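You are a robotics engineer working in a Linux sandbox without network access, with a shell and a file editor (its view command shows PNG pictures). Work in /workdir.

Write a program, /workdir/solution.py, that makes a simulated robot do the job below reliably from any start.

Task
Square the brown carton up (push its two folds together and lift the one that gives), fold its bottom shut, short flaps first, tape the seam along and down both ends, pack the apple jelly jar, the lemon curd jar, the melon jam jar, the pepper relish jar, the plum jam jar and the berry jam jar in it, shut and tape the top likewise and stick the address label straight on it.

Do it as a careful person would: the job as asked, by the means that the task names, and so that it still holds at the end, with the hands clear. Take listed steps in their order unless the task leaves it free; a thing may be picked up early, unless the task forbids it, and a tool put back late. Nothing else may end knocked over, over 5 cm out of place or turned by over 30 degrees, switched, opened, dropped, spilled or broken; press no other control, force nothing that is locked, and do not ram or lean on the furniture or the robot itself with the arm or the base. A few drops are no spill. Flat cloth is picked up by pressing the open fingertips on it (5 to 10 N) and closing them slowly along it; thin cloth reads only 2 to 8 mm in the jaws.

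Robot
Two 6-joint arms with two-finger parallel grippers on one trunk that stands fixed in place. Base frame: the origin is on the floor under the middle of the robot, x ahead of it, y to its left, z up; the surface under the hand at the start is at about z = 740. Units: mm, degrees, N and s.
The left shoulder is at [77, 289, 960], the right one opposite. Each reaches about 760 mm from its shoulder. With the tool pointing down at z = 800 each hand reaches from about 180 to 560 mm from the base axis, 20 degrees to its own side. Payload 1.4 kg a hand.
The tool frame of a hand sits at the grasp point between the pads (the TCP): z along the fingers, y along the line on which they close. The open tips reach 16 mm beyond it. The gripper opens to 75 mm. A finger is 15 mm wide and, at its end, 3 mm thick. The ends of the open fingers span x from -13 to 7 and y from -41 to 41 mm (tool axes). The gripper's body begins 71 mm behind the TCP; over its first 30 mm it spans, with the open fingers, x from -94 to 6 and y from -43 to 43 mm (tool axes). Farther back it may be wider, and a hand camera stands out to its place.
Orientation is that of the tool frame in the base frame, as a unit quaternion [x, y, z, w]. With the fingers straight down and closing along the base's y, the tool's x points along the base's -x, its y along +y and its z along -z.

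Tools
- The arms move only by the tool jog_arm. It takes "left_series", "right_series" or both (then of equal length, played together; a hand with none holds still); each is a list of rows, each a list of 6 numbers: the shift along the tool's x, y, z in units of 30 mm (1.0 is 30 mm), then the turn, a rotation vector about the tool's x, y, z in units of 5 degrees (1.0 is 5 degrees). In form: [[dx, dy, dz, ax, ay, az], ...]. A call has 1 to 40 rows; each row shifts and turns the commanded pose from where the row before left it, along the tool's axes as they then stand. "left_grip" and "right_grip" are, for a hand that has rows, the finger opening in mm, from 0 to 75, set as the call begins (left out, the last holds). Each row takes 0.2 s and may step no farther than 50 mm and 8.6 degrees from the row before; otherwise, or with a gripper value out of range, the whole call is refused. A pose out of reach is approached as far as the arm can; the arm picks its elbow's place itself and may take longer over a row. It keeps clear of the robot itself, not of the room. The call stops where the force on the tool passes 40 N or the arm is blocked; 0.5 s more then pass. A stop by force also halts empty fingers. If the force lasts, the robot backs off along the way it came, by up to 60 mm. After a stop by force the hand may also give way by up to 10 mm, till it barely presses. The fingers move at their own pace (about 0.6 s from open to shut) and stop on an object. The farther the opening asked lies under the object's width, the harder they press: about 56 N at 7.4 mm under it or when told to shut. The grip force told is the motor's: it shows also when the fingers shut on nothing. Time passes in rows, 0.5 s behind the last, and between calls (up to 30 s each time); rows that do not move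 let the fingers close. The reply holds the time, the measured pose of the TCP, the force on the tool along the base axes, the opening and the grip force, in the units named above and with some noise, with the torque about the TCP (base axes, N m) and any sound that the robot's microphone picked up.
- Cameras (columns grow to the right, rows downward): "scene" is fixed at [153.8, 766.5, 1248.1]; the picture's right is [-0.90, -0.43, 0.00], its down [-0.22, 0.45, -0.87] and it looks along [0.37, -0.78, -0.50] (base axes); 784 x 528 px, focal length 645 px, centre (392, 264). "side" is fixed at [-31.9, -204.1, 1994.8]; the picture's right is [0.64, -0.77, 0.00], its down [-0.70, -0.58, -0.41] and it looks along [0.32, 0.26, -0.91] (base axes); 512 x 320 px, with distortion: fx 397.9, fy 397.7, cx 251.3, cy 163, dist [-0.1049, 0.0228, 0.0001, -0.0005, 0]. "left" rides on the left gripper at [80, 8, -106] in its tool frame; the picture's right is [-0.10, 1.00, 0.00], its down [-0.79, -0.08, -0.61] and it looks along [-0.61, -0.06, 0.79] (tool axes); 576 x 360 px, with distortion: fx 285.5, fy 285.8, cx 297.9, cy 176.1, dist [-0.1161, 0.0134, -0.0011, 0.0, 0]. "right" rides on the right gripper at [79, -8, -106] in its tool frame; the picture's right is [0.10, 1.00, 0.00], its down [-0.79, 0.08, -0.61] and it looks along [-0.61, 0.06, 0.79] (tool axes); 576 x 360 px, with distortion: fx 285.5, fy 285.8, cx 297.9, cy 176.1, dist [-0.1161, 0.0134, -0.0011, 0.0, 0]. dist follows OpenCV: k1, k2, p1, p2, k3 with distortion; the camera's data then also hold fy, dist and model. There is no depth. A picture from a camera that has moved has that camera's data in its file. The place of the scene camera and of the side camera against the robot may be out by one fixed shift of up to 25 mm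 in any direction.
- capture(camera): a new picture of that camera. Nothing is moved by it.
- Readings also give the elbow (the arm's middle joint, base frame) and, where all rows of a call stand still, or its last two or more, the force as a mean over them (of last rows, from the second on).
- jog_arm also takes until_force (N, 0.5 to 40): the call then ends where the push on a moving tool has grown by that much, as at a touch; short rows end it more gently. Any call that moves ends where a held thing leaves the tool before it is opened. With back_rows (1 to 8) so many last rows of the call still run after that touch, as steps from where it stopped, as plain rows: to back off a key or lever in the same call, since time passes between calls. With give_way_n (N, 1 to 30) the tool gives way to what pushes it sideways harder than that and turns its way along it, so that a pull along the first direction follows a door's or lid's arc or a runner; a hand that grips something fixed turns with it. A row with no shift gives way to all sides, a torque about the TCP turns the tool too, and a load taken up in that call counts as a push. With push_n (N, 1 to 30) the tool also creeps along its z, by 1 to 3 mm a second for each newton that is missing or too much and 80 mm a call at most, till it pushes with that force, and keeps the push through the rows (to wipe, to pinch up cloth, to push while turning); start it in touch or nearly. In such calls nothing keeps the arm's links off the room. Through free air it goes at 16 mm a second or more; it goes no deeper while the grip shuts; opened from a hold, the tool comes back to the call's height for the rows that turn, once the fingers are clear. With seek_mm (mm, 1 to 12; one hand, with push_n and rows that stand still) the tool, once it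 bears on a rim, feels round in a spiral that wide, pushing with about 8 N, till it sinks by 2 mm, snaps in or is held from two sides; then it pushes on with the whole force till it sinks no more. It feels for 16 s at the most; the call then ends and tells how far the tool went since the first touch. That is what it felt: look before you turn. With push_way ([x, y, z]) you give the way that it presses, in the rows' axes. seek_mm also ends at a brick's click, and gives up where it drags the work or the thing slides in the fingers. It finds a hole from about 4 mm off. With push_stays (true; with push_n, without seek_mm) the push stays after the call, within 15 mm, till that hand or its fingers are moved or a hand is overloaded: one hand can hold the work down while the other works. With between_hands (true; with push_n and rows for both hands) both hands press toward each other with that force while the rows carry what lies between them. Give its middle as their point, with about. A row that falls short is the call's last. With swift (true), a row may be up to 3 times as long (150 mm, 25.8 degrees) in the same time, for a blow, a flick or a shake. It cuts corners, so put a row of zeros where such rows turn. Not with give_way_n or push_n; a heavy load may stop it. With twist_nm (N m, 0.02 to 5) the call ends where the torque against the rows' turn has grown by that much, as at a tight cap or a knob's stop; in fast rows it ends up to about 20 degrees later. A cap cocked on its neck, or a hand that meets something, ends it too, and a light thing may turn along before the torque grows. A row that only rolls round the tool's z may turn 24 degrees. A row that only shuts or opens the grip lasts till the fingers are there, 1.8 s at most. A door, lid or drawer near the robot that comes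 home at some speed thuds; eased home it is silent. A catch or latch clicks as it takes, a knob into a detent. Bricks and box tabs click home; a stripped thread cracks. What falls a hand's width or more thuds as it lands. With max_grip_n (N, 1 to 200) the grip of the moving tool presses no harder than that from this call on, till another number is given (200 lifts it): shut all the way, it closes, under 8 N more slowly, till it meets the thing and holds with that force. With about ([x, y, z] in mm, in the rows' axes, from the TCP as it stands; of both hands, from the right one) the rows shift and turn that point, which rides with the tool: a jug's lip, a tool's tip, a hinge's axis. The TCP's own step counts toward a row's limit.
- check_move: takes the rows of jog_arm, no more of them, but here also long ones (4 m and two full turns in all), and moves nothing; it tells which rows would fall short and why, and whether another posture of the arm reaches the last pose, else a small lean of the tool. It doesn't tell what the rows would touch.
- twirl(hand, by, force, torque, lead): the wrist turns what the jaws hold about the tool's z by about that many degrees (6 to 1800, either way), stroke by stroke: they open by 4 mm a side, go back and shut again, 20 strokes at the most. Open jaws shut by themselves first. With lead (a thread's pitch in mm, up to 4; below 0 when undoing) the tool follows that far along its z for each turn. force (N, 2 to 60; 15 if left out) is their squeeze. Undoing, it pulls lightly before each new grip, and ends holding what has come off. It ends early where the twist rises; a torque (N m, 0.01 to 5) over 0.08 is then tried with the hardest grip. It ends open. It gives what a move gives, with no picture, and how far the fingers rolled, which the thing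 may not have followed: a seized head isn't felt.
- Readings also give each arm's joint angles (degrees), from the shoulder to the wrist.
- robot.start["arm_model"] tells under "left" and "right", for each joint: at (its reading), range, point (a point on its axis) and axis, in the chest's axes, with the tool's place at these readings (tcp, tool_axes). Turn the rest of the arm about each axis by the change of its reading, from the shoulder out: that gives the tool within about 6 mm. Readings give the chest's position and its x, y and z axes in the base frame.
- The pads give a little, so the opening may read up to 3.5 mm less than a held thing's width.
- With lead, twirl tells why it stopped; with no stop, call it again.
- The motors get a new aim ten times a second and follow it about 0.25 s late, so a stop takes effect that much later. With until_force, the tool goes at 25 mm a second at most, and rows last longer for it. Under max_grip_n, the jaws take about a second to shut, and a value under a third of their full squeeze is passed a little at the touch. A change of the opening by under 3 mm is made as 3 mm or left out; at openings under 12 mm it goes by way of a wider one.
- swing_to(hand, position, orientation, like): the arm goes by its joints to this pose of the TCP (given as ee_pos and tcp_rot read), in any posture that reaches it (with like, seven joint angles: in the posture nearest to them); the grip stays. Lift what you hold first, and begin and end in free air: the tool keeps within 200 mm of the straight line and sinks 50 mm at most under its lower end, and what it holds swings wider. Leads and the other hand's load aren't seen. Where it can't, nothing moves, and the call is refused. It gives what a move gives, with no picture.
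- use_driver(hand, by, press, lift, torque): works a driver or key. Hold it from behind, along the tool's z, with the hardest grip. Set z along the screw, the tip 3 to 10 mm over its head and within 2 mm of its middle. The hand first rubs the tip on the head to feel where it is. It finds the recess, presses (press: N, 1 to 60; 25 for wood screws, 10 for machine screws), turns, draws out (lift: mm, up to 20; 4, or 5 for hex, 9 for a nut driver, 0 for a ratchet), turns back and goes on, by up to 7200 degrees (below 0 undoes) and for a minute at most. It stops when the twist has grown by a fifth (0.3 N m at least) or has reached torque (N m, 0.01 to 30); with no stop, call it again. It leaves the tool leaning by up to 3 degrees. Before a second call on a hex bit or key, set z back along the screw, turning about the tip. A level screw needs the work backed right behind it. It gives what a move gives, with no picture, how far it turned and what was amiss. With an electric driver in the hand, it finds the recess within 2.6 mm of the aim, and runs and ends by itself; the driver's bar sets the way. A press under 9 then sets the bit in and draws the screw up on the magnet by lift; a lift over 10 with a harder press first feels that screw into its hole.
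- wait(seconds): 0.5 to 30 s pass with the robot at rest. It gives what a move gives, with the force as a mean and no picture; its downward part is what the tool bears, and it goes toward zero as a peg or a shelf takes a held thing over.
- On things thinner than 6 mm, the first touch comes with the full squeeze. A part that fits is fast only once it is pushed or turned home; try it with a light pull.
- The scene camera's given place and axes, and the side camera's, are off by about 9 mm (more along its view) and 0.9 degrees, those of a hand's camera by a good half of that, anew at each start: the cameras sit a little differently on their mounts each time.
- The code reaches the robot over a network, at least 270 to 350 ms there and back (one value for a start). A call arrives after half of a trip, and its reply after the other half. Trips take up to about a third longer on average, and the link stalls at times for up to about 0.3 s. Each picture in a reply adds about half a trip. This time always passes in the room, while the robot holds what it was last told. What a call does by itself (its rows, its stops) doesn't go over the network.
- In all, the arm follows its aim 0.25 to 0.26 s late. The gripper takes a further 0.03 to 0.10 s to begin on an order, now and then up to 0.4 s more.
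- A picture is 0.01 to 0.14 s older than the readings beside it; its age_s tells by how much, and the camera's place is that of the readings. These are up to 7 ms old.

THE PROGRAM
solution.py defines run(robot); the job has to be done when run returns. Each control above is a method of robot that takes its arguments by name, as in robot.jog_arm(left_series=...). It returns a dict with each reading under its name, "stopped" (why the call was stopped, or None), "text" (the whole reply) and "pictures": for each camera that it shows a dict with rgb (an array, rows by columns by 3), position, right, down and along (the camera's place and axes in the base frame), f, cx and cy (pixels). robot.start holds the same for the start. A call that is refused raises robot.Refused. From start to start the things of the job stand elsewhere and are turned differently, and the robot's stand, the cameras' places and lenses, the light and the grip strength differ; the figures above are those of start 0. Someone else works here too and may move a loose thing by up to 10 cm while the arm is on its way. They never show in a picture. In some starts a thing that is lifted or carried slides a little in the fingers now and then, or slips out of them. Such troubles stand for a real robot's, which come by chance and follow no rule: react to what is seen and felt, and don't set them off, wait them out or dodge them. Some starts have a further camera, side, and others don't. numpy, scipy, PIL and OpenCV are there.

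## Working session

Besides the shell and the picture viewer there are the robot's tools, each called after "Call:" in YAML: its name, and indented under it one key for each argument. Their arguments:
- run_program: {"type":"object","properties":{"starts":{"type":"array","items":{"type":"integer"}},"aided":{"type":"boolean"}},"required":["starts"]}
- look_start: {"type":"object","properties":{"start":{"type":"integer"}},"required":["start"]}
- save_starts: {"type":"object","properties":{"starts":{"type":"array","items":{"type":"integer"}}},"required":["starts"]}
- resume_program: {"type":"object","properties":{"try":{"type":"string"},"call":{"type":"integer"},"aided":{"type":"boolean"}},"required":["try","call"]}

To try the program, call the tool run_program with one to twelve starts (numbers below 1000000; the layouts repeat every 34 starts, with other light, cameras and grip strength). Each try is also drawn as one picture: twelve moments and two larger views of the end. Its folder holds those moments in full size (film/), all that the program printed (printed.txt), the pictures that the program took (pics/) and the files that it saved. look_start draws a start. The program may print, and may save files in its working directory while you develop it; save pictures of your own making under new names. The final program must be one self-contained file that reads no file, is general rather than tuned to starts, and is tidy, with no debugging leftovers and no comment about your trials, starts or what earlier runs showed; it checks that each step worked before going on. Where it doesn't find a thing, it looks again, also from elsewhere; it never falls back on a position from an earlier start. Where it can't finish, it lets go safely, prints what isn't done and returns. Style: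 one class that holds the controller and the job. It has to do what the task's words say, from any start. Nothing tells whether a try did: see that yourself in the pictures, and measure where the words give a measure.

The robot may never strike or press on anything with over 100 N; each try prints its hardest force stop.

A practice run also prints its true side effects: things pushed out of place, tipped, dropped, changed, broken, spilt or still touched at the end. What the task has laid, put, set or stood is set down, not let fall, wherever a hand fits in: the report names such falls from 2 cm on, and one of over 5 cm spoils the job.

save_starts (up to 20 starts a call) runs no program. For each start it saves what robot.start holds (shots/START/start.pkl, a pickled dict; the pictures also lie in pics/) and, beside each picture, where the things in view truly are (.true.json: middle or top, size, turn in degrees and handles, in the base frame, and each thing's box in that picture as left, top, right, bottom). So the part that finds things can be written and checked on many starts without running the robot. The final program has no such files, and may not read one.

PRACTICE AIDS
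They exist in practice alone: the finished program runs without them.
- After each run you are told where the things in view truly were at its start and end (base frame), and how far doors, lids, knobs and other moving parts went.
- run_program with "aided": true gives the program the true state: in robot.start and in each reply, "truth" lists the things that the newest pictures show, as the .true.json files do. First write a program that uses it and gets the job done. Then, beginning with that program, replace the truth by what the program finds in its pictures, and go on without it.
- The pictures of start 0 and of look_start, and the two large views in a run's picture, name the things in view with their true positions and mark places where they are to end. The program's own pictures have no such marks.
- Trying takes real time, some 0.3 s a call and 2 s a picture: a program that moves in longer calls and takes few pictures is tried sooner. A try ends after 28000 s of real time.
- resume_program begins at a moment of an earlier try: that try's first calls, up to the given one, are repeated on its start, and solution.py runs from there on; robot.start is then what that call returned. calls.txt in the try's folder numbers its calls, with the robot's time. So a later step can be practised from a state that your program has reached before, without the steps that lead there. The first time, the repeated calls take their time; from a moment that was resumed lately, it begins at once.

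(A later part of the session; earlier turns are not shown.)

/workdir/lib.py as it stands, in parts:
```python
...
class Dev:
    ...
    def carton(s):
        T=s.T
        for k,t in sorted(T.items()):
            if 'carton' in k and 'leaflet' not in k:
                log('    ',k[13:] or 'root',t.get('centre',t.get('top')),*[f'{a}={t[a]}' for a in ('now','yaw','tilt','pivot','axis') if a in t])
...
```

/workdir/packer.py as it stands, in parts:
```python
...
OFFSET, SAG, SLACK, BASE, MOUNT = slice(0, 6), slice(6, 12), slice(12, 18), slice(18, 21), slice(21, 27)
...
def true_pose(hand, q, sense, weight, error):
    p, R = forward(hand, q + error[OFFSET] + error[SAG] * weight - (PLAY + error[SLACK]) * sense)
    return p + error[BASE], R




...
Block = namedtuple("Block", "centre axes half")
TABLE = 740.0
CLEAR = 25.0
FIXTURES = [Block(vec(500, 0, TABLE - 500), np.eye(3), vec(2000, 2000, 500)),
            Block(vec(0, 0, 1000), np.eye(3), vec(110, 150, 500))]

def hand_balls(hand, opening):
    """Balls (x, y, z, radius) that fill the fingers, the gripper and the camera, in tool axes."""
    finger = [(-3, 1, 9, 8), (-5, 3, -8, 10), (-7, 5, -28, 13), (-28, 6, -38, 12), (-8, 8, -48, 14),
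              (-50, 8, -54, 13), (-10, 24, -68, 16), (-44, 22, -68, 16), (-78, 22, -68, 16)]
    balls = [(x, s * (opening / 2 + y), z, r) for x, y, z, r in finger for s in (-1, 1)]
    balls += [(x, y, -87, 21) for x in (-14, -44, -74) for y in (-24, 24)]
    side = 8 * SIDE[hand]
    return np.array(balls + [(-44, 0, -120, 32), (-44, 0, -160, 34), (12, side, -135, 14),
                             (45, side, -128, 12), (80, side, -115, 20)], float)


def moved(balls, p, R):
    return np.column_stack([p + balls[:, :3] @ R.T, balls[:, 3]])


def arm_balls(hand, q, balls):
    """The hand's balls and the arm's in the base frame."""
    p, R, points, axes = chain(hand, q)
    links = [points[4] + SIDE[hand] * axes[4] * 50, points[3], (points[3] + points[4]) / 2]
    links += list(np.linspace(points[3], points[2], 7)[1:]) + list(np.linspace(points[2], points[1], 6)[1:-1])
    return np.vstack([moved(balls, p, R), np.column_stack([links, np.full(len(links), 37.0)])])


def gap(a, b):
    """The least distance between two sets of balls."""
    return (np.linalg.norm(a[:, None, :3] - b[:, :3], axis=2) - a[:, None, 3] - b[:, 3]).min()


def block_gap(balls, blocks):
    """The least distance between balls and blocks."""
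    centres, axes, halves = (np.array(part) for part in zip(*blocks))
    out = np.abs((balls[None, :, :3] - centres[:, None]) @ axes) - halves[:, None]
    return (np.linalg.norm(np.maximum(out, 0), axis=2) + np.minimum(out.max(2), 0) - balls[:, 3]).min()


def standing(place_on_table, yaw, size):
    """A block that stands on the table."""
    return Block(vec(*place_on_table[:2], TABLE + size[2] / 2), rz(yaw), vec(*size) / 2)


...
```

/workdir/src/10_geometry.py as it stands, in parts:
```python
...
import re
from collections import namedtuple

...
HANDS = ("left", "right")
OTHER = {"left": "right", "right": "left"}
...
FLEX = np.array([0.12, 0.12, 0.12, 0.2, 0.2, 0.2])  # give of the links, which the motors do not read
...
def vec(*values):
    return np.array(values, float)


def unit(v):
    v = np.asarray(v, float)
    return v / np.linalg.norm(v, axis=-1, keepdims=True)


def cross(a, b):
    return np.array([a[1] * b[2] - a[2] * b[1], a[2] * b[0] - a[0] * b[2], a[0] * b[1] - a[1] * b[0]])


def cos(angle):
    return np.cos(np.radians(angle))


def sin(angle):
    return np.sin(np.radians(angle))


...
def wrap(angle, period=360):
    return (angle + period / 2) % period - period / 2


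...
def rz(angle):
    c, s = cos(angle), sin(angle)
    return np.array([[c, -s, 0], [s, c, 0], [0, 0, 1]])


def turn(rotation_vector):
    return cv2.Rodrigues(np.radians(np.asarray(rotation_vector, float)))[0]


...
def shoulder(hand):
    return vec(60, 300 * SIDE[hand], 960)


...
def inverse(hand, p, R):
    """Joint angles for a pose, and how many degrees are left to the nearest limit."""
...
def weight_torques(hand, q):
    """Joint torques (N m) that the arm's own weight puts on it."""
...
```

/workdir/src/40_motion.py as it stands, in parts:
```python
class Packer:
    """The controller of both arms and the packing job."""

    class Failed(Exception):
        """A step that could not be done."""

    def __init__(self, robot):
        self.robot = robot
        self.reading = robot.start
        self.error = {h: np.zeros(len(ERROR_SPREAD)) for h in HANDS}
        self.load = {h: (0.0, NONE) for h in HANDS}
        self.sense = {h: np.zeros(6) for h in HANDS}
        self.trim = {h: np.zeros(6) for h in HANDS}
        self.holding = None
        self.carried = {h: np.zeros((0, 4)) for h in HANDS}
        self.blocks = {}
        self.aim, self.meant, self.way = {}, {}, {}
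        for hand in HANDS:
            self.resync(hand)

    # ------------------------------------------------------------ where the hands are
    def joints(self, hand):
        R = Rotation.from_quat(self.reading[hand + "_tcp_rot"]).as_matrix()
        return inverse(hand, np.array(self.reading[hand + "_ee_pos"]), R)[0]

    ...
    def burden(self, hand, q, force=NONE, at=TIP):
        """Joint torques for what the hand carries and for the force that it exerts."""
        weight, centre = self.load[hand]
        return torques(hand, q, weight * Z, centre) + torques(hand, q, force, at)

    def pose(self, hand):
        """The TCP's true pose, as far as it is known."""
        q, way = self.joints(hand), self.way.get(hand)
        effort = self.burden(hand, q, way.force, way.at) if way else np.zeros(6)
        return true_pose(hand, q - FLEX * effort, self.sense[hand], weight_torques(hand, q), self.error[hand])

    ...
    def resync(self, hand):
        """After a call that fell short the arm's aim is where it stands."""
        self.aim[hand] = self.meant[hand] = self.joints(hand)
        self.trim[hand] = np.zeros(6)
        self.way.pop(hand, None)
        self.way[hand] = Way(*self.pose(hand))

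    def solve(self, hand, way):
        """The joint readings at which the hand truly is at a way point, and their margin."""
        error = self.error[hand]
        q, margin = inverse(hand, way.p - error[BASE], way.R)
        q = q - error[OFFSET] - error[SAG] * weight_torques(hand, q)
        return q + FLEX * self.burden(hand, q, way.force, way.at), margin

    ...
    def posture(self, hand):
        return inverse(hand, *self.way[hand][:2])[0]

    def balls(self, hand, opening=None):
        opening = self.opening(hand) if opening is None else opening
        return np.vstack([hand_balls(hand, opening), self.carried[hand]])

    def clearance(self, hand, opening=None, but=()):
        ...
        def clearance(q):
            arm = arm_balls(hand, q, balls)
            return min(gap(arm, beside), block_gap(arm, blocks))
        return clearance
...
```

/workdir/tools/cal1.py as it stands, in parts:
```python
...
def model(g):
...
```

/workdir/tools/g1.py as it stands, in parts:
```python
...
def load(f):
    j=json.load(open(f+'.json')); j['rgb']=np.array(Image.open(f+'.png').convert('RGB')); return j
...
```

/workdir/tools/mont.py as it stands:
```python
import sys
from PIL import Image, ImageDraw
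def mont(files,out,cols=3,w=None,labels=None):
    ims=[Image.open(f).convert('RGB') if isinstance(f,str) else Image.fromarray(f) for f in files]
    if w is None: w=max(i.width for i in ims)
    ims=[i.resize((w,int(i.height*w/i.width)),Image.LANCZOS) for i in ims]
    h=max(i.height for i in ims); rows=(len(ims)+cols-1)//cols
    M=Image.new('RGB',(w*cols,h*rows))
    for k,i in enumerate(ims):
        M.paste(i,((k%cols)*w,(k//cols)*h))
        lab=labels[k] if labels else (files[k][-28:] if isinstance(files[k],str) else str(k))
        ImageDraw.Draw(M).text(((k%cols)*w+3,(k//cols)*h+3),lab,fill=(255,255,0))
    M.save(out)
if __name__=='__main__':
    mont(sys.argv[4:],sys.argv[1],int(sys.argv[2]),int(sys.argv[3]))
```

```bash
cd /workdir; cat build.sh; python3 - <<'E'
s=open('src/30_shapes.py').read()
a=s.index('FIXTURES = ['); b=s.index('def hand_balls')
s=s[:a]+'''ROBOT_BODY = [Block(vec(0, 0, 790), np.eye(3), vec(175, 430, 50)), Block(vec(-50, 0, 1200), np.eye(3), vec(70, 70, 400))]
ROBOT_BODY += [Block(shoulder(hand) - 60 * Z, np.eye(3), vec(45, 45, 70)) for hand in HANDS]
FIXTURES = ROBOT_BODY + [Block(vec(500, 0, TABLE - 500), np.eye(3), vec(2000, 2000, 500))]


'''+s[b:]
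s=s.replace('(80, side, -115, 20)]','(80, side, -115, 22)]')
s=s.replace('''def standing(''','''def hits(eye, points, blocks):
    """Which rays from an eye through points meet a block."""
    centres, axes, halves = (np.array(part) for part in zip(*blocks))
    start, along = (eye - centres)[:, None] @ axes, (points - eye) @ axes + 1e-9
    middle, half = -start / along, halves[:, None] / np.abs(along)
    return ((middle - half).max(2) < (middle + half).min(2)).any(0)


def standing(''')
open('src/30_shapes.py','w').write(s)
s=open('src/40_motion.py').read()
s=s.replace("return min(gap(arm, beside), block_gap(arm, blocks))","return min(gap(arm, beside), gap(arm[:len(balls)], arm[-4:]), block_gap(arm[:-3], blocks))")
open('src/40_motion.py','w').write(s)
E
cat > src/33_things.py <<'E'


# ---------------------------------------------------------------- the things

# A shape is a set of points on a thing's edges with the edges' directions. If it has blocks, what
# counts of it in a picture is their silhouette; else it is a level outline that runs anticlockwise.
Shape = namedtuple("Shape", "points along blocks", defaults=(None,))

LONG, SHORT, CARD, FLAP = 210.0, 150.0, 4.0, 75.0
LONG_HINGE, SHORT_HINGE = 51.5, 47.5  # from the middle of the walls, along the carton's axis
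JAR_RADIUS, JAR_HEIGHT, JAR_DISC = 25.5, 43.0, 16.0
LABEL_SIZE, LABEL_HEIGHT = vec(114, 76), TABLE + 75


class Carton(namedtuple("Carton", "centre axes corner upper lower")):
    """The carton. Its axes run to the right along the front wall, across to the back wall, and
    along the walls' creases to the end that is worked on. `corner` is the angle between the front
    and the left wall; `upper` and `lower` tell how far the flaps of that end and of the other one
    are folded in, in the order left, right, front, back."""
    __slots__ = ()


def walls(carton):
    """For the left, right, front and back wall: its middle, its outward and its level direction."""
    e, n, _ = carton.axes.T
    side, out = e * cos(carton.corner) + n * sin(carton.corner), e * sin(carton.corner) - n * cos(carton.corner)
    return [(carton.centre + to + outward * CARD / 2, outward, level) for to, outward, level in
            ((-e * LONG / 2, -out, side), (e * LONG / 2, out, side), (-side * SHORT / 2, -n, e), (side * SHORT / 2, n, e))]


def carton_blocks(carton):
    blocks, axis = [], carton.axes[:, 2]
    for k, (middle, out, level) in enumerate(walls(carton)):
        half, hinge = ((SHORT / 2, SHORT_HINGE), (LONG / 2, LONG_HINGE))[k // 2]
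        blocks.append(Block(middle, np.column_stack([level, axis, out]), vec(half - 1, hinge, CARD / 2)))
        for end, fold in ((axis, carton.upper[k]), (-axis, carton.lower[k])):
            up, face = end * cos(fold) - out * sin(fold), out * cos(fold) + end * sin(fold)
            blocks.append(Block(middle + end * hinge + up * FLAP / 2, np.column_stack([level, up, face]),
                                vec(half - 3, FLAP / 2, CARD / 2)))
    return blocks


def resting(carton):
    """The carton raised or lowered till it rests on the table."""
    lowest = min(b.centre[2] - np.abs(b.axes[2]) @ b.half for b in carton_blocks(carton))
    return carton._replace(centre=carton.centre + Z * (TABLE - lowest))


def flat_carton(x, y, yaw):
    """The flat carton; at yaw 0 its bottom flaps point to the robot."""
    return resting(Carton(vec(x, y, 0), rz(yaw) @ np.column_stack([-Y, Z, -X]), 2.0, np.zeros(4), np.zeros(4)))


def changed(carton, change):
    """The carton shifted in x and y, turned, sheared, and with its upper flaps folded further."""
    return resting(Carton(carton.centre + vec(*change[:2], 0), rz(change[2]) @ carton.axes,
                          carton.corner + change[3], carton.upper + change[4:8], carton.lower))


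def carton_shape(carton):
    blocks = carton_blocks(carton)
    steps = np.linspace(-0.86, 0.86, 9)
    spots = np.array([np.roll((t, side, 0), k)[[0, 1]].tolist() + [face] if k == 0 else [side, t, face]
                      for k in (0, 1) for side in (-1, 1) for face in (-1, 1) for t in steps])
    along = np.repeat([X, Y], len(spots) // 2, axis=0)
    return Shape(np.vstack([b.centre + (spots * b.half) @ b.axes.T for b in blocks]),
                 np.vstack([along @ b.axes.T for b in blocks]), blocks)


def circle(centre, radius, count=24):
    angles = np.arange(count) * 360 / count
    out = np.column_stack([cos(angles), sin(angles), 0 * angles])
    return Shape(centre + radius * out, np.cross(Z, out))


def rectangle(centre, size, spacing=10):
    corners = vec([1, 1, 0], [-1, 1, 0], [-1, -1, 0], [1, -1, 0], [1, 1, 0]) * (*size, 0) / 2 + centre
    return joined(*(line(a, b, spacing) for a, b in zip(corners, corners[1:])))


def line(a, b, spacing=10):
    points = np.linspace(a, b, 3 + int(np.linalg.norm(b - a) / spacing))[1:-1]
    return Shape(points, np.tile(unit(b - a), (len(points), 1)))


def joined(*shapes):
    return Shape(np.vstack([s.points for s in shapes]), np.vstack([s.along for s in shapes]))


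def placed(shape, x, y, yaw=0):
    R = rz(yaw)
    return Shape(shape.points @ R.T + (x, y, 0), shape.along @ R.T)
E
sed -i 's/np.roll((t, side, 0), k)\[\[0, 1\]\].tolist() + \[face\] if k == 0 else \[side, t, face\]/(t, side, face) if k == 0 else (side, t, face)/' src/33_things.py
cat > src/36_vision.py <<'E'


# ---------------------------------------------------------------- pictures

# A picture freed of distortion, with its camera's pose, focal length and centre, the balls of the
# arms that may hide things in it, and for a hand's camera the arm's state.
View = namedtuple("View", "camera rgb p R f centre arms state")


def rectified(picture):
    f, centre = float(picture["f"]), vec(picture["cx"], picture["cy"])
    rgb = np.ascontiguousarray(picture["rgb"], np.uint8)
    if picture.get("dist") is not None:
        lens, plain = (vec([f, 0, centre[0]], [0, fy, centre[1]], [0, 0, 1]) for fy in (picture.get("fy", f), f))
        maps = cv2.initUndistortRectifyMap(lens, vec(*picture["dist"]), None, plain, rgb.shape[1::-1], cv2.CV_32FC1)
        rgb = cv2.remap(rgb, *maps, cv2.INTER_CUBIC, borderMode=cv2.BORDER_REPLICATE)
    return rgb, f, centre


def project(view, points):
    local = (points - view.p) @ view.R
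    return local[..., :2] / np.maximum(local[..., 2:], 1.0) * view.f + view.centre


def sample(image, pixels):
    spots = np.clip(pixels, -9, 9999).reshape(-1, pixels.shape[-2], 2).astype(np.float32)
    values = cv2.remap(image, spots, None, cv2.INTER_LINEAR, borderMode=cv2.BORDER_REPLICATE)
    return values.reshape(pixels.shape[:-1] + image.shape[2:])


def visible(view, points):
    """Which points lie in the picture and are not hidden by an arm."""
    pixels = project(view, points)
    inside = ((pixels > 4) & (pixels < np.array(view.rgb.shape[1::-1]) - 5)).all(1)
    rays, to = unit(points - view.p), view.arms[:, :3] - view.p
    depth = rays @ to.T
    hidden = ((to * to).sum(1) - depth ** 2 < view.arms[:, 3] ** 2) & (depth > 0)
    return inside & ~(hidden & (depth < np.linalg.norm(points - view.p, axis=1)[:, None])).any(1)


def ramp(value, low, high):
    return np.clip((value - low) / (high - low), 0, 1).astype(np.float32)


def log_colours(rgb):
    return np.moveaxis(np.log(cv2.GaussianBlur(rgb.astype(np.float32), (0, 0), 0.8) + 6), 2, 0)


# Tones tell for each pixel, from 0 to 1, how much it looks like the inside of an outline.

def card_tone(rgb):
    r, g, b = log_colours(rgb)
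    return ramp(r - g + (g - b) / 2, 0.12, 0.32)


def pale_tone(rgb):
    colours = log_colours(rgb)
    return ramp(colours.max(0) - colours.min(0), 0.6, 0.3)


def white_tone(rgb):
    darkest = log_colours(rgb).min(0)
    return ramp(darkest - np.percentile(darkest, 98), -0.9, -0.5)


def red_tone(rgb):
    r, g, b = log_colours(rgb)
    return ramp(r - g - np.maximum(g - b, 0), 0.1, 0.45)


def green_tone(rgb):
    r, g, b = log_colours(rgb)
    return ramp(g - (2 * r + b) / 3, 0.04, 0.12)


def outline(shape, view):
    """The points of a shape that make its outline in a view, and their outward directions."""
    if shape.blocks is None:
        index, outward = np.arange(len(shape.points)), np.cross(shape.along, Z)
        return index, outward
    index = np.tile(np.arange(len(shape.points)), 2)
    outward = np.cross(shape.along, unit(shape.points - view.p))
    outward = np.vstack([outward, -outward]) / (np.linalg.norm(outward, axis=1)[index, None] + 1e-6)
    for by, wanted in ((0.4, False), (-2.5, True), (3, False), (7, False)):
        keep = hits(view.p, shape.points[index] + by * outward, shape.blocks) == wanted
        index, outward = index[keep], outward[keep]
    return index, outward


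def search(views, tones, shape, pivot, reach, step, turns=(0,)):
    """How well a shape's outline fits the pictures at each shift and turn about a pivot: the share
    of it that has the right tones on its two sides, and the x, y and turn for each of these."""
    xs, ys = (np.arange(-r, r + step / 2, step) for r in np.broadcast_to(reach, 2))
    shifts = np.stack(np.meshgrid(xs, ys, [0], indexing="ij"), -1).reshape(-1, 1, 3)
    score, count = np.zeros((2, len(turns), len(shifts)))
    for view, tone in zip(views, tones):
        index, outward = outline(shape, view)
        thin = slice(None, None, 1 + len(index) // 60)
        points, outward = shape.points[index][thin], outward[thin]
        rows, columns = np.mgrid[:tone.shape[0]:4, :tone.shape[1]:4]
        rays = np.column_stack([np.column_stack([columns.ravel(), rows.ravel()]) - view.centre, np.full(rows.size, view.f)])
        clear = visible(view, view.p + unit(rays) @ view.R.T * np.linalg.norm(pivot - view.p))
        clear = np.pad(clear.reshape(rows.shape)[1:-1, 1:-1], 1).astype(np.float32)
        for k, angle in enumerate(turns if len(points) else ()):
            inner, outer = (project(view, (points + outward * by - pivot) @ rz(angle).T + pivot + shifts)
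                            for by in (-0.7 * step - 1, 0.7 * step + 1))
            seen = np.minimum(sample(clear, inner / 4), sample(clear, outer / 4))
            score[k] += (seen * sample(tone, inner) * (1 - sample(tone, outer))).mean(1)
            count[k] += seen.mean(1)
    places = np.stack(np.meshgrid(turns, xs, ys, indexing="ij"), -1)[..., [1, 2, 0]]
    return (score / (count + 0.15 * len(views) ** 0.5)).reshape(places.shape[:3]), places


def peaks(score, places, count):
    """The best places of a search that are not next to a better one, with their scores."""
    tops = (score == ndimage.maximum_filter(score, 5)) & (score > 0)
    order = np.argsort(-score[tops])[:count]
    return list(zip(places[tops][order], score[tops][order]))


def snap(view, tone, shape, reach):
    """Find the edges near a shape's outline: the points' numbers, the edge's pixel and normal for
    each of them, and how many points were looked for."""
    index, outward = outline(shape, view)
    keep = visible(view, shape.points[index])
    index, outward = index[keep], outward[keep]
    if not len(index):
        return index, np.zeros((0, 2)), np.zeros((0, 2)), 0
    points = shape.points[index]
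    pixels = project(view, points)
    normals = unit((project(view, points + shape.along[index]) - pixels)[:, ::-1] * (1, -1) + 1e-9)
    normals *= np.sign(((project(view, points + outward) - pixels) * normals).sum(1))[:, None]
    steps = np.arange(-reach - 4, reach + 4.1, 0.5)
    across = pixels[:, None] + steps[:, None] * normals[:, None]
    inside = ndimage.uniform_filter1d(sample(tone, across), 5, axis=1)
    colour = np.sqrt(sample(cv2.GaussianBlur(view.rgb.astype(np.float32), (0, 0), 0.6), across) + 4)
    slope = np.linalg.norm(colour[:, 10:-6] - colour[:, 6:-10], axis=2)
    gate = np.maximum(inside[:, 3:-13] - inside[:, 13:-3], 0)
    crest = slope == ndimage.maximum_filter1d(slope, 3, axis=1)
    best = (crest * gate * np.sqrt(slope) * np.exp(-(steps[8:-8] / reach) ** 2 / 2))[:, 1:-1].argmax(1) + 1
    rows = np.arange(len(index))
    a, b, c = (slope[rows, best + k] for k in (-1, 0, 1))
    offset = steps[8:-8][best] + np.clip((a - c) / np.minimum(a - 2 * b + c, -1e-6), -1, 1) / 4
    found = (gate[rows, best] > 0.3) & crest[rows, best]
    return index[found], (pixels + offset[:, None] * normals)[found], normals[found], len(index)


def adjust(misses, values, mean, spread, scale, rounds=2):
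    """The values that make the misses small, with little heed to those far beyond scale, and
    that keep within their spread of their mean."""
    free = np.flatnonzero(spread)
    values = np.array(values, float)
    for _ in range(rounds):
        now = misses(values)
        slopes = np.array([(misses(values + 0.01 * spread[k] * (np.arange(len(values)) == k)) - now) * 100
                           for k in free]).T
        away, step = (values - mean)[free] / spread[free], np.zeros(len(free))
        for tolerance in (3 * scale, 2 * scale, scale, scale, scale):
            weighted = slopes.T / (tolerance ** 2 + (now + slopes @ step) ** 2)
            step = -np.linalg.solve(weighted @ slopes + np.eye(len(free)), weighted @ now + away)
        values[free] += step * spread[free]
    return values


def fit(views, tones, model, values, spread, reaches=(10, 6, 4, 3), slack=1.0):
    """Fit a shape, made by model from values, to the edges in pictures, each of which may be
    `slack` pixels out. Gives the values and the share of the outline that was found."""
    count = len(values)
    mean = values = np.r_[values, np.zeros(2 * len(views))]
    spread = np.r_[spread, np.full(2 * len(views), slack)]
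    shape_for = lru_cache(32)(lambda *v: model(vec(*v)))
    for reach in reaches:
        shape, shifts = shape_for(*values[:count]), values[count:].reshape(-1, 2)
        edges = [snap(v._replace(centre=v.centre + s), t, shape, reach) for v, t, s in zip(views, tones, shifts)]

        def misses(values):
            points = shape_for(*values[:count]).points
            return np.concatenate([((project(view, points[index]) + shift - pixels) * normals).sum(1) / 2
                                   for view, shift, (index, pixels, normals, _) in
                                   zip(views, values[count:].reshape(-1, 2), edges)])
        values = adjust(misses, values, mean, spread, max(reach / 10, 0.4), rounds=1)
    return values[:count], (np.abs(misses(values)) < 0.9).sum() / (sum(e[3] for e in edges) + 5)
E
sed -i 's/^from collections import namedtuple/from collections import namedtuple\nfrom functools import lru_cache/' src/10_geometry.py
cat > src/50_seeing.py <<'E'

    # ------------------------------------------------------------ seeing

    def view_of(self, camera, picture):
        """A picture as a view; a hand's camera is placed by the arm's joints."""
        rgb, f, centre = rectified(picture)
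        p, R = camera_pose(picture)
        arms = np.vstack([arm_balls(h, self.posture(h), self.balls(h)) for h in HANDS])
        if camera in HANDS:
            seat, seat_axes = self.seat[camera]
            q = inverse(camera, p - R @ seat_axes.T @ seat, R @ seat_axes.T)[0]
            way = self.way[camera]
            state = (q - FLEX * self.burden(camera, q, way.force, way.at), self.sense[camera].copy(),
                     weight_torques(camera, q))
        else:
            state = (p, R)
        view = self.located(View(camera, rgb, p, R, f, centre, arms, state), self.error)
        if camera in HANDS:
            own = moved(self.balls(camera), *true_pose(camera, *state, self.error[camera]))
            other = OTHER[camera]
            arms = np.vstack([own, arm_balls(other, self.posture(other), self.balls(other))])
        return view._replace(arms=arms[np.linalg.norm(arms[:, :3] - view.p, axis=1) > arms[:, 3] + 32])

    def located(self, view, error):
        """A view with its camera where the errors put it."""
        if view.camera in HANDS:
            (p, R), (seat, seat_axes) = true_pose(view.camera, *view.state, error[view.camera]), self.seat[view.camera]
            mount = error[view.camera][MOUNT]
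            return view._replace(p=p + R @ (seat + mount[:3]), R=R @ turn(mount[3:]) @ seat_axes)
        (p, R), off = view.state, error[view.camera]
        return view._replace(p=p + off[:3], R=turn(off[3:]) @ R)

    def look(self, *cameras):
        return [self.view_of(c, self.robot.capture(camera=c)["pictures"][c]) for c in cameras]
E
python3 - <<'E'
s=open('/workdir/src/36_vision.py').read()
s=s.replace('''def project(view''','''def camera_pose(picture):
    axes = np.column_stack([picture[name] for name in ("right", "down", "along")])
    return vec(*picture["position"]), Rotation.from_matrix(axes).as_matrix()


def project(view''')
open('/workdir/src/36_vision.py','w').write(s)
s=open('/workdir/src/40_motion.py').read()
s=s.replace('''        self.load = {h''','''        self.error["scene"] = np.zeros(6)
        self.load = {h''')
s=s.replace('''        self.aim, self.meant, self.way = {}, {}, {}
        for hand in HANDS:
            self.resync(hand)
''','''        self.aim, self.meant, self.way, self.seat = {}, {}, {}, {}
        for hand in HANDS:
            self.resync(hand)
            (p, R), (eye, axes) = self.pose(hand), camera_pose(robot.start["pictures"][hand])
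            self.seat[hand] = (R.T @ (eye - p), R.T @ axes)
''')
s=s.replace('class Packer:','\n\nclass Packer:')
open('/workdir/src/40_motion.py','w').write(s)
E
./build.sh
cat > tools/vt.py <<'E'
import sys,pickle,time,glob; sys.path.insert(0,'/workdir'); sys.path.insert(0,'/workdir/tools')
from packer import *
from mont import mont
np.set_printoptions(precision=1,suppress=True,linewidth=200)
class Rb:
    def __init__(s,st): s.start=st
def start(s):
    st=pickle.load(open(f'/workdir/shots/{s}/start.pkl','rb')); d=Packer(Rb(st)); return d,[d.view_of(c,st['pictures'][c]) for c in('scene','left','right')]
def draw(v,shape,tone=None,z=1,reach=3):
    im=cv2.resize(v.rgb,None,fx=z,fy=z,interpolation=cv2.INTER_CUBIC); i,o=outline(shape,v); P=shape.points[i]
    for u,k in zip(project(v,P),visible(v,P)): cv2.circle(im,tuple(np.clip((u+.5)*z-.5,-99,9999).round().astype(int)),1,(255,0,255) if k else (0,0,255),-1)
    if tone is not None:
        for u in snap(v,tone,shape,reach)[1]: im[int((u[1]+.5)*z)%im.shape[0],int((u[0]+.5)*z)%im.shape[1]]=(0,255,255)
    return im
E
cat > tmp/v1.py <<'E'
import sys; sys.path.insert(0,'/workdir/tools')
from vt import *
T=pickle.load(open('tmp/truth.pkl','rb')); ims=[]
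for s in range(34):
    d,V=start(s); t0=time.time(); v=V[0]; tone=card_tone(v.rgb); c=flat_carton(450,130,0)
    sc,pl=search([v],[tone],carton_shape(c),c.centre,(220,240),20,np.arange(-90,90,7.5)); pk=peaks(sc,pl,3)
    R=[fit([v],[tone],lambda x:carton_shape(flat_carton(*x)),p+(450,130,0),[30,30,10],reaches=(14,8,5,3),slack=.1) for p,_ in pk]
    x,q=max(R,key=lambda r:r[1]); t=T[s].get('brown carton'); tr=None
    if t: tr=np.r_[np.array(t['centre'][:2])+rz(t['yaw'])[:2,0]*75,wrap(t['yaw']+90,180)]
    print(s,[round(b,2) for a,b in pk],[round(r[1],2) for r in R],x,None if tr is None else x-tr,round(time.time()-t0,1))
    if s in(3,6,10,14,16,27): ims.append(draw(v,carton_shape(flat_carton(*x)),tone))
mont(ims,'tmp/m.png',3,640)
E
python3 tmp/v1.py
```

```text
#!/bin/bash
cd /workdir; cat src/*.py > packer.py
0 [np.float64(0.86), np.float64(0.44), np.float64(0.4)] [np.float64(0.55), np.float64(0.25), np.float64(0.25)] [385.  144.3  -1.5] [  5.  -10.7  -1.5] 1.6
1 [np.float64(0.76), np.float64(0.49), np.float64(0.36)] [np.float64(0.63), np.float64(0.28), np.float64(0.26)] [328.8 171.6  15. ] [-7.3  4.4  1. ] 0.7
2 [np.float64(0.68), np.float64(0.35), np.float64(0.35)] [np.float64(0.56), np.float64(0.34), np.float64(0.33)] [496.8 212.2  28.5] [-2.5 -6.2 -0.5] 0.8
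3 [np.float64(0.57), np.float64(0.5), np.float64(0.5)] [np.float64(0.53), np.float64(0.44), np.float64(0.17)] [505.1 227.4  83.8] [10.6 -1.4  0.8] 0.8
4 [np.float64(0.6), np.float64(0.56), np.float64(0.48)] [np.float64(0.44), np.float64(0.34), np.float64(0.36)] [560.  222.7 -68.6] [ 1.  -7.6 -1.6] 1.0
5 [np.float64(0.79), np.float64(0.4), np.float64(0.39)] [np.float64(0.87), np.float64(0.64), np.float64(0.6)] [509.8 178.3  -9.7] [-12.5 -13.6  -0.7] 0.7
6 [np.float64(0.64), np.float64(0.54), np.float64(0.45)] [np.float64(0.57), np.float64(0.56), np.float64(0.42)] [501.7 166.7  -0.3] [ 60.7  70.4 -89.3] 0.9
7 [np.float64(0.65), np.float64(0.31), np.float64(0.3)] [np.float64(0.37), np.float64(0.21), np.float64(0.26)] [435.9 157.9  -5.2] [-0.5 14.6 -0.2] 0.6
8 [np.float64(0.6), np.float64(0.56), np.float64(0.28)] [np.float64(0.43), np.float64(0.42), np.float64(0.38)] [497.  247.3   8.7] [-42.8  46.4  -0.3] 0.6
9 [np.float64(0.74), np.float64(0.32), np.float64(0.32)] [np.float64(0.9), np.float64(0.42), np.float64(0.1)] [483.1 192.9   0.8] [  6.5 -13.2  -1.2] 0.7
10 [np.float64(0.53), np.float64(0.44), np.float64(0.44)] [np.float64(0.75), np.float64(0.44), np.float64(0.4)] [421.3  97.5 -30.1] None 0.6
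11 [np.float64(0.63), np.float64(0.44), np.float64(0.4)] [np.float64(0.57), np.float64(0.21), np.float64(0.24)] [373.3  34.6  -7.2] None 0.6
12 [np.float64(0.63), np.float64(0.54), np.float64(0.52)] [np.float64(0.57), np.float64(0.29), np.float64(0.38)] [424.9  78.9  79.7] None 0.7
13 [np.float64(0.67), np.float64(0.44), np.float64(0.4)] [np.float64(0.71), np.float64(0.17), np.float64(0.38)] [440.6 172.4 -37.1] [-20.3  -5.9  -1.1] 0.7
14 [np.float64(0.79), np.float64(0.38), np.float64(0.37)] [np.float64(0.75), np.float64(0.34), np.float64(0.16)] [429.4 187.8  24.1] None 0.6
15 [np.float64(0.68), np.float64(0.46), np.float64(0.42)] [np.float64(0.54), np.float64(0.22), np.float64(0.26)] [519.5  43.9  20.2] [-6.4 -8.1 -0.8] 0.7
16 [np.float64(0.76), np.float64(0.36), np.float64(0.35)] [np.float64(0.86), np.float64(0.11), np.float64(0.23)] [498.7 169.7  -3.7] None 0.7
17 [np.float64(0.83), np.float64(0.43), np.float64(0.37)] [np.float64(0.63), np.float64(0.2), np.float64(0.28)] [504.9 195.6  11.4] [ 1.8 -7.6  1.4] 0.7
18 [np.float64(0.58), np.float64(0.37), np.float64(0.35)] [np.float64(0.78), np.float64(0.2), np.float64(0.16)] [507.   98.4 -15.6] [-11.6  16.8  -0.6] 0.7
19 [np.float64(0.57), np.float64(0.42), np.float64(0.38)] [np.float64(0.22), np.float64(0.21), np.float64(0.67)] [541.7 235.2 -76.1] [-1.4 21.4  0.9] 0.7
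20 [np.float64(0.63), np.float64(0.61), np.float64(0.43)] [np.float64(0.77), np.float64(0.32), np.float64(0.52)] [421.1 -28.7 -15.8] [ 13.8 -20.6   0.2] 0.7
21 [np.float64(0.75), np.float64(0.43), np.float64(0.4)] [np.float64(0.67), np.float64(0.59), np.float64(0.31)] [329.3 200.1  22.9] [-21.   -1.9  -0.1] 0.7
22 [np.float64(0.78), np.float64(0.42), np.float64(0.38)] [np.float64(0.44), np.float64(0.18), np.float64(0.24)] [404.1 176.9   0.5] [-25.9  21.9   0.5] 0.7
23 [np.float64(0.73), np.float64(0.4), np.float64(0.39)] [np.float64(0.5), np.float64(0.37), np.float64(0.4)] [454.1 143.4   8.4] [-27.6  10.5  -0.6] 0.8
24 [np.float64(0.79), np.float64(0.34), np.float64(0.34)] [np.float64(0.66), np.float64(0.11), np.float64(0.19)] [550.3 217.5   0.8] [20.3 12.5  0.8] 0.7
25 [np.float64(0.52), np.float64(0.36), np.float64(0.36)] [np.float64(0.67), np.float64(0.24), np.float64(0.09)] [375.9 129.5  18.6] [ 9.5 28.4 -0.4] 1.1
26 [np.float64(0.66), np.float64(0.41), np.float64(0.36)] [np.float64(0.69), np.float64(0.42), np.float64(0.14)] [506.   50.6 -19. ] [-10.6 -23.5  -0. ] 0.8
27 [np.float64(0.63), np.float64(0.4), np.float64(0.36)] [np.float64(0.6), np.float64(0.13), np.float64(0.15)] [465.6 200.   -6.8] [13.  21.  -4.8] 0.7
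28 [np.float64(0.69), np.float64(0.38), np.float64(0.36)] [np.float64(0.42), np.float64(0.22), np.float64(0.12)] [426.5 141.2 -17.1] [-12.6   9.9  -0.1] 0.6
29 [np.float64(0.72), np.float64(0.4), np.float64(0.36)] [np.float64(0.86), np.float64(0.44), np.float64(0.21)] [510.9 167.  -19.7] [-4.2 12.   1.3] 0.7
30 [np.float64(0.6), np.float64(0.42), np.float64(0.42)] [np.float64(0.55), np.float64(0.12), np.float64(0.13)] [463.5  92.4 -30.2] [-23.   22.3  -0.2] 0.7
31 [np.float64(0.56), np.float64(0.47), np.float64(0.44)] [np.float64(0.6), np.float64(0.23), np.float64(0.21)] [475.3  86.8 -31.3] None 0.7
32 [np.float64(0.54), np.float64(0.42), np.float64(0.28)] [np.float64(0.63), np.float64(0.32), np.float64(0.11)] [439.4  91.2   0.8] [ 9.4 36.2  0.8] 0.7
33 [np.float64(0.65), np.float64(0.47), np.float64(0.42)] [np.float64(0.36), np.float64(0.19), np.float64(0.22)] [452.2 177.1  -8.5] None 1.1
```

```bash
cd /workdir; ls; wc -l src/*.py
```

```text
__pycache__
build.sh
dev.py
exp1.py
lib.py
packer.py
pics
runs
shots
solution.py
src
start0
tmp
tools
vis.py
  172 src/10_geometry.py
   11 src/20_model.py
   95 src/30_shapes.py
   92 src/33_things.py
  187 src/36_vision.py
  217 src/40_motion.py
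   34 src/50_seeing.py
  808 total
```

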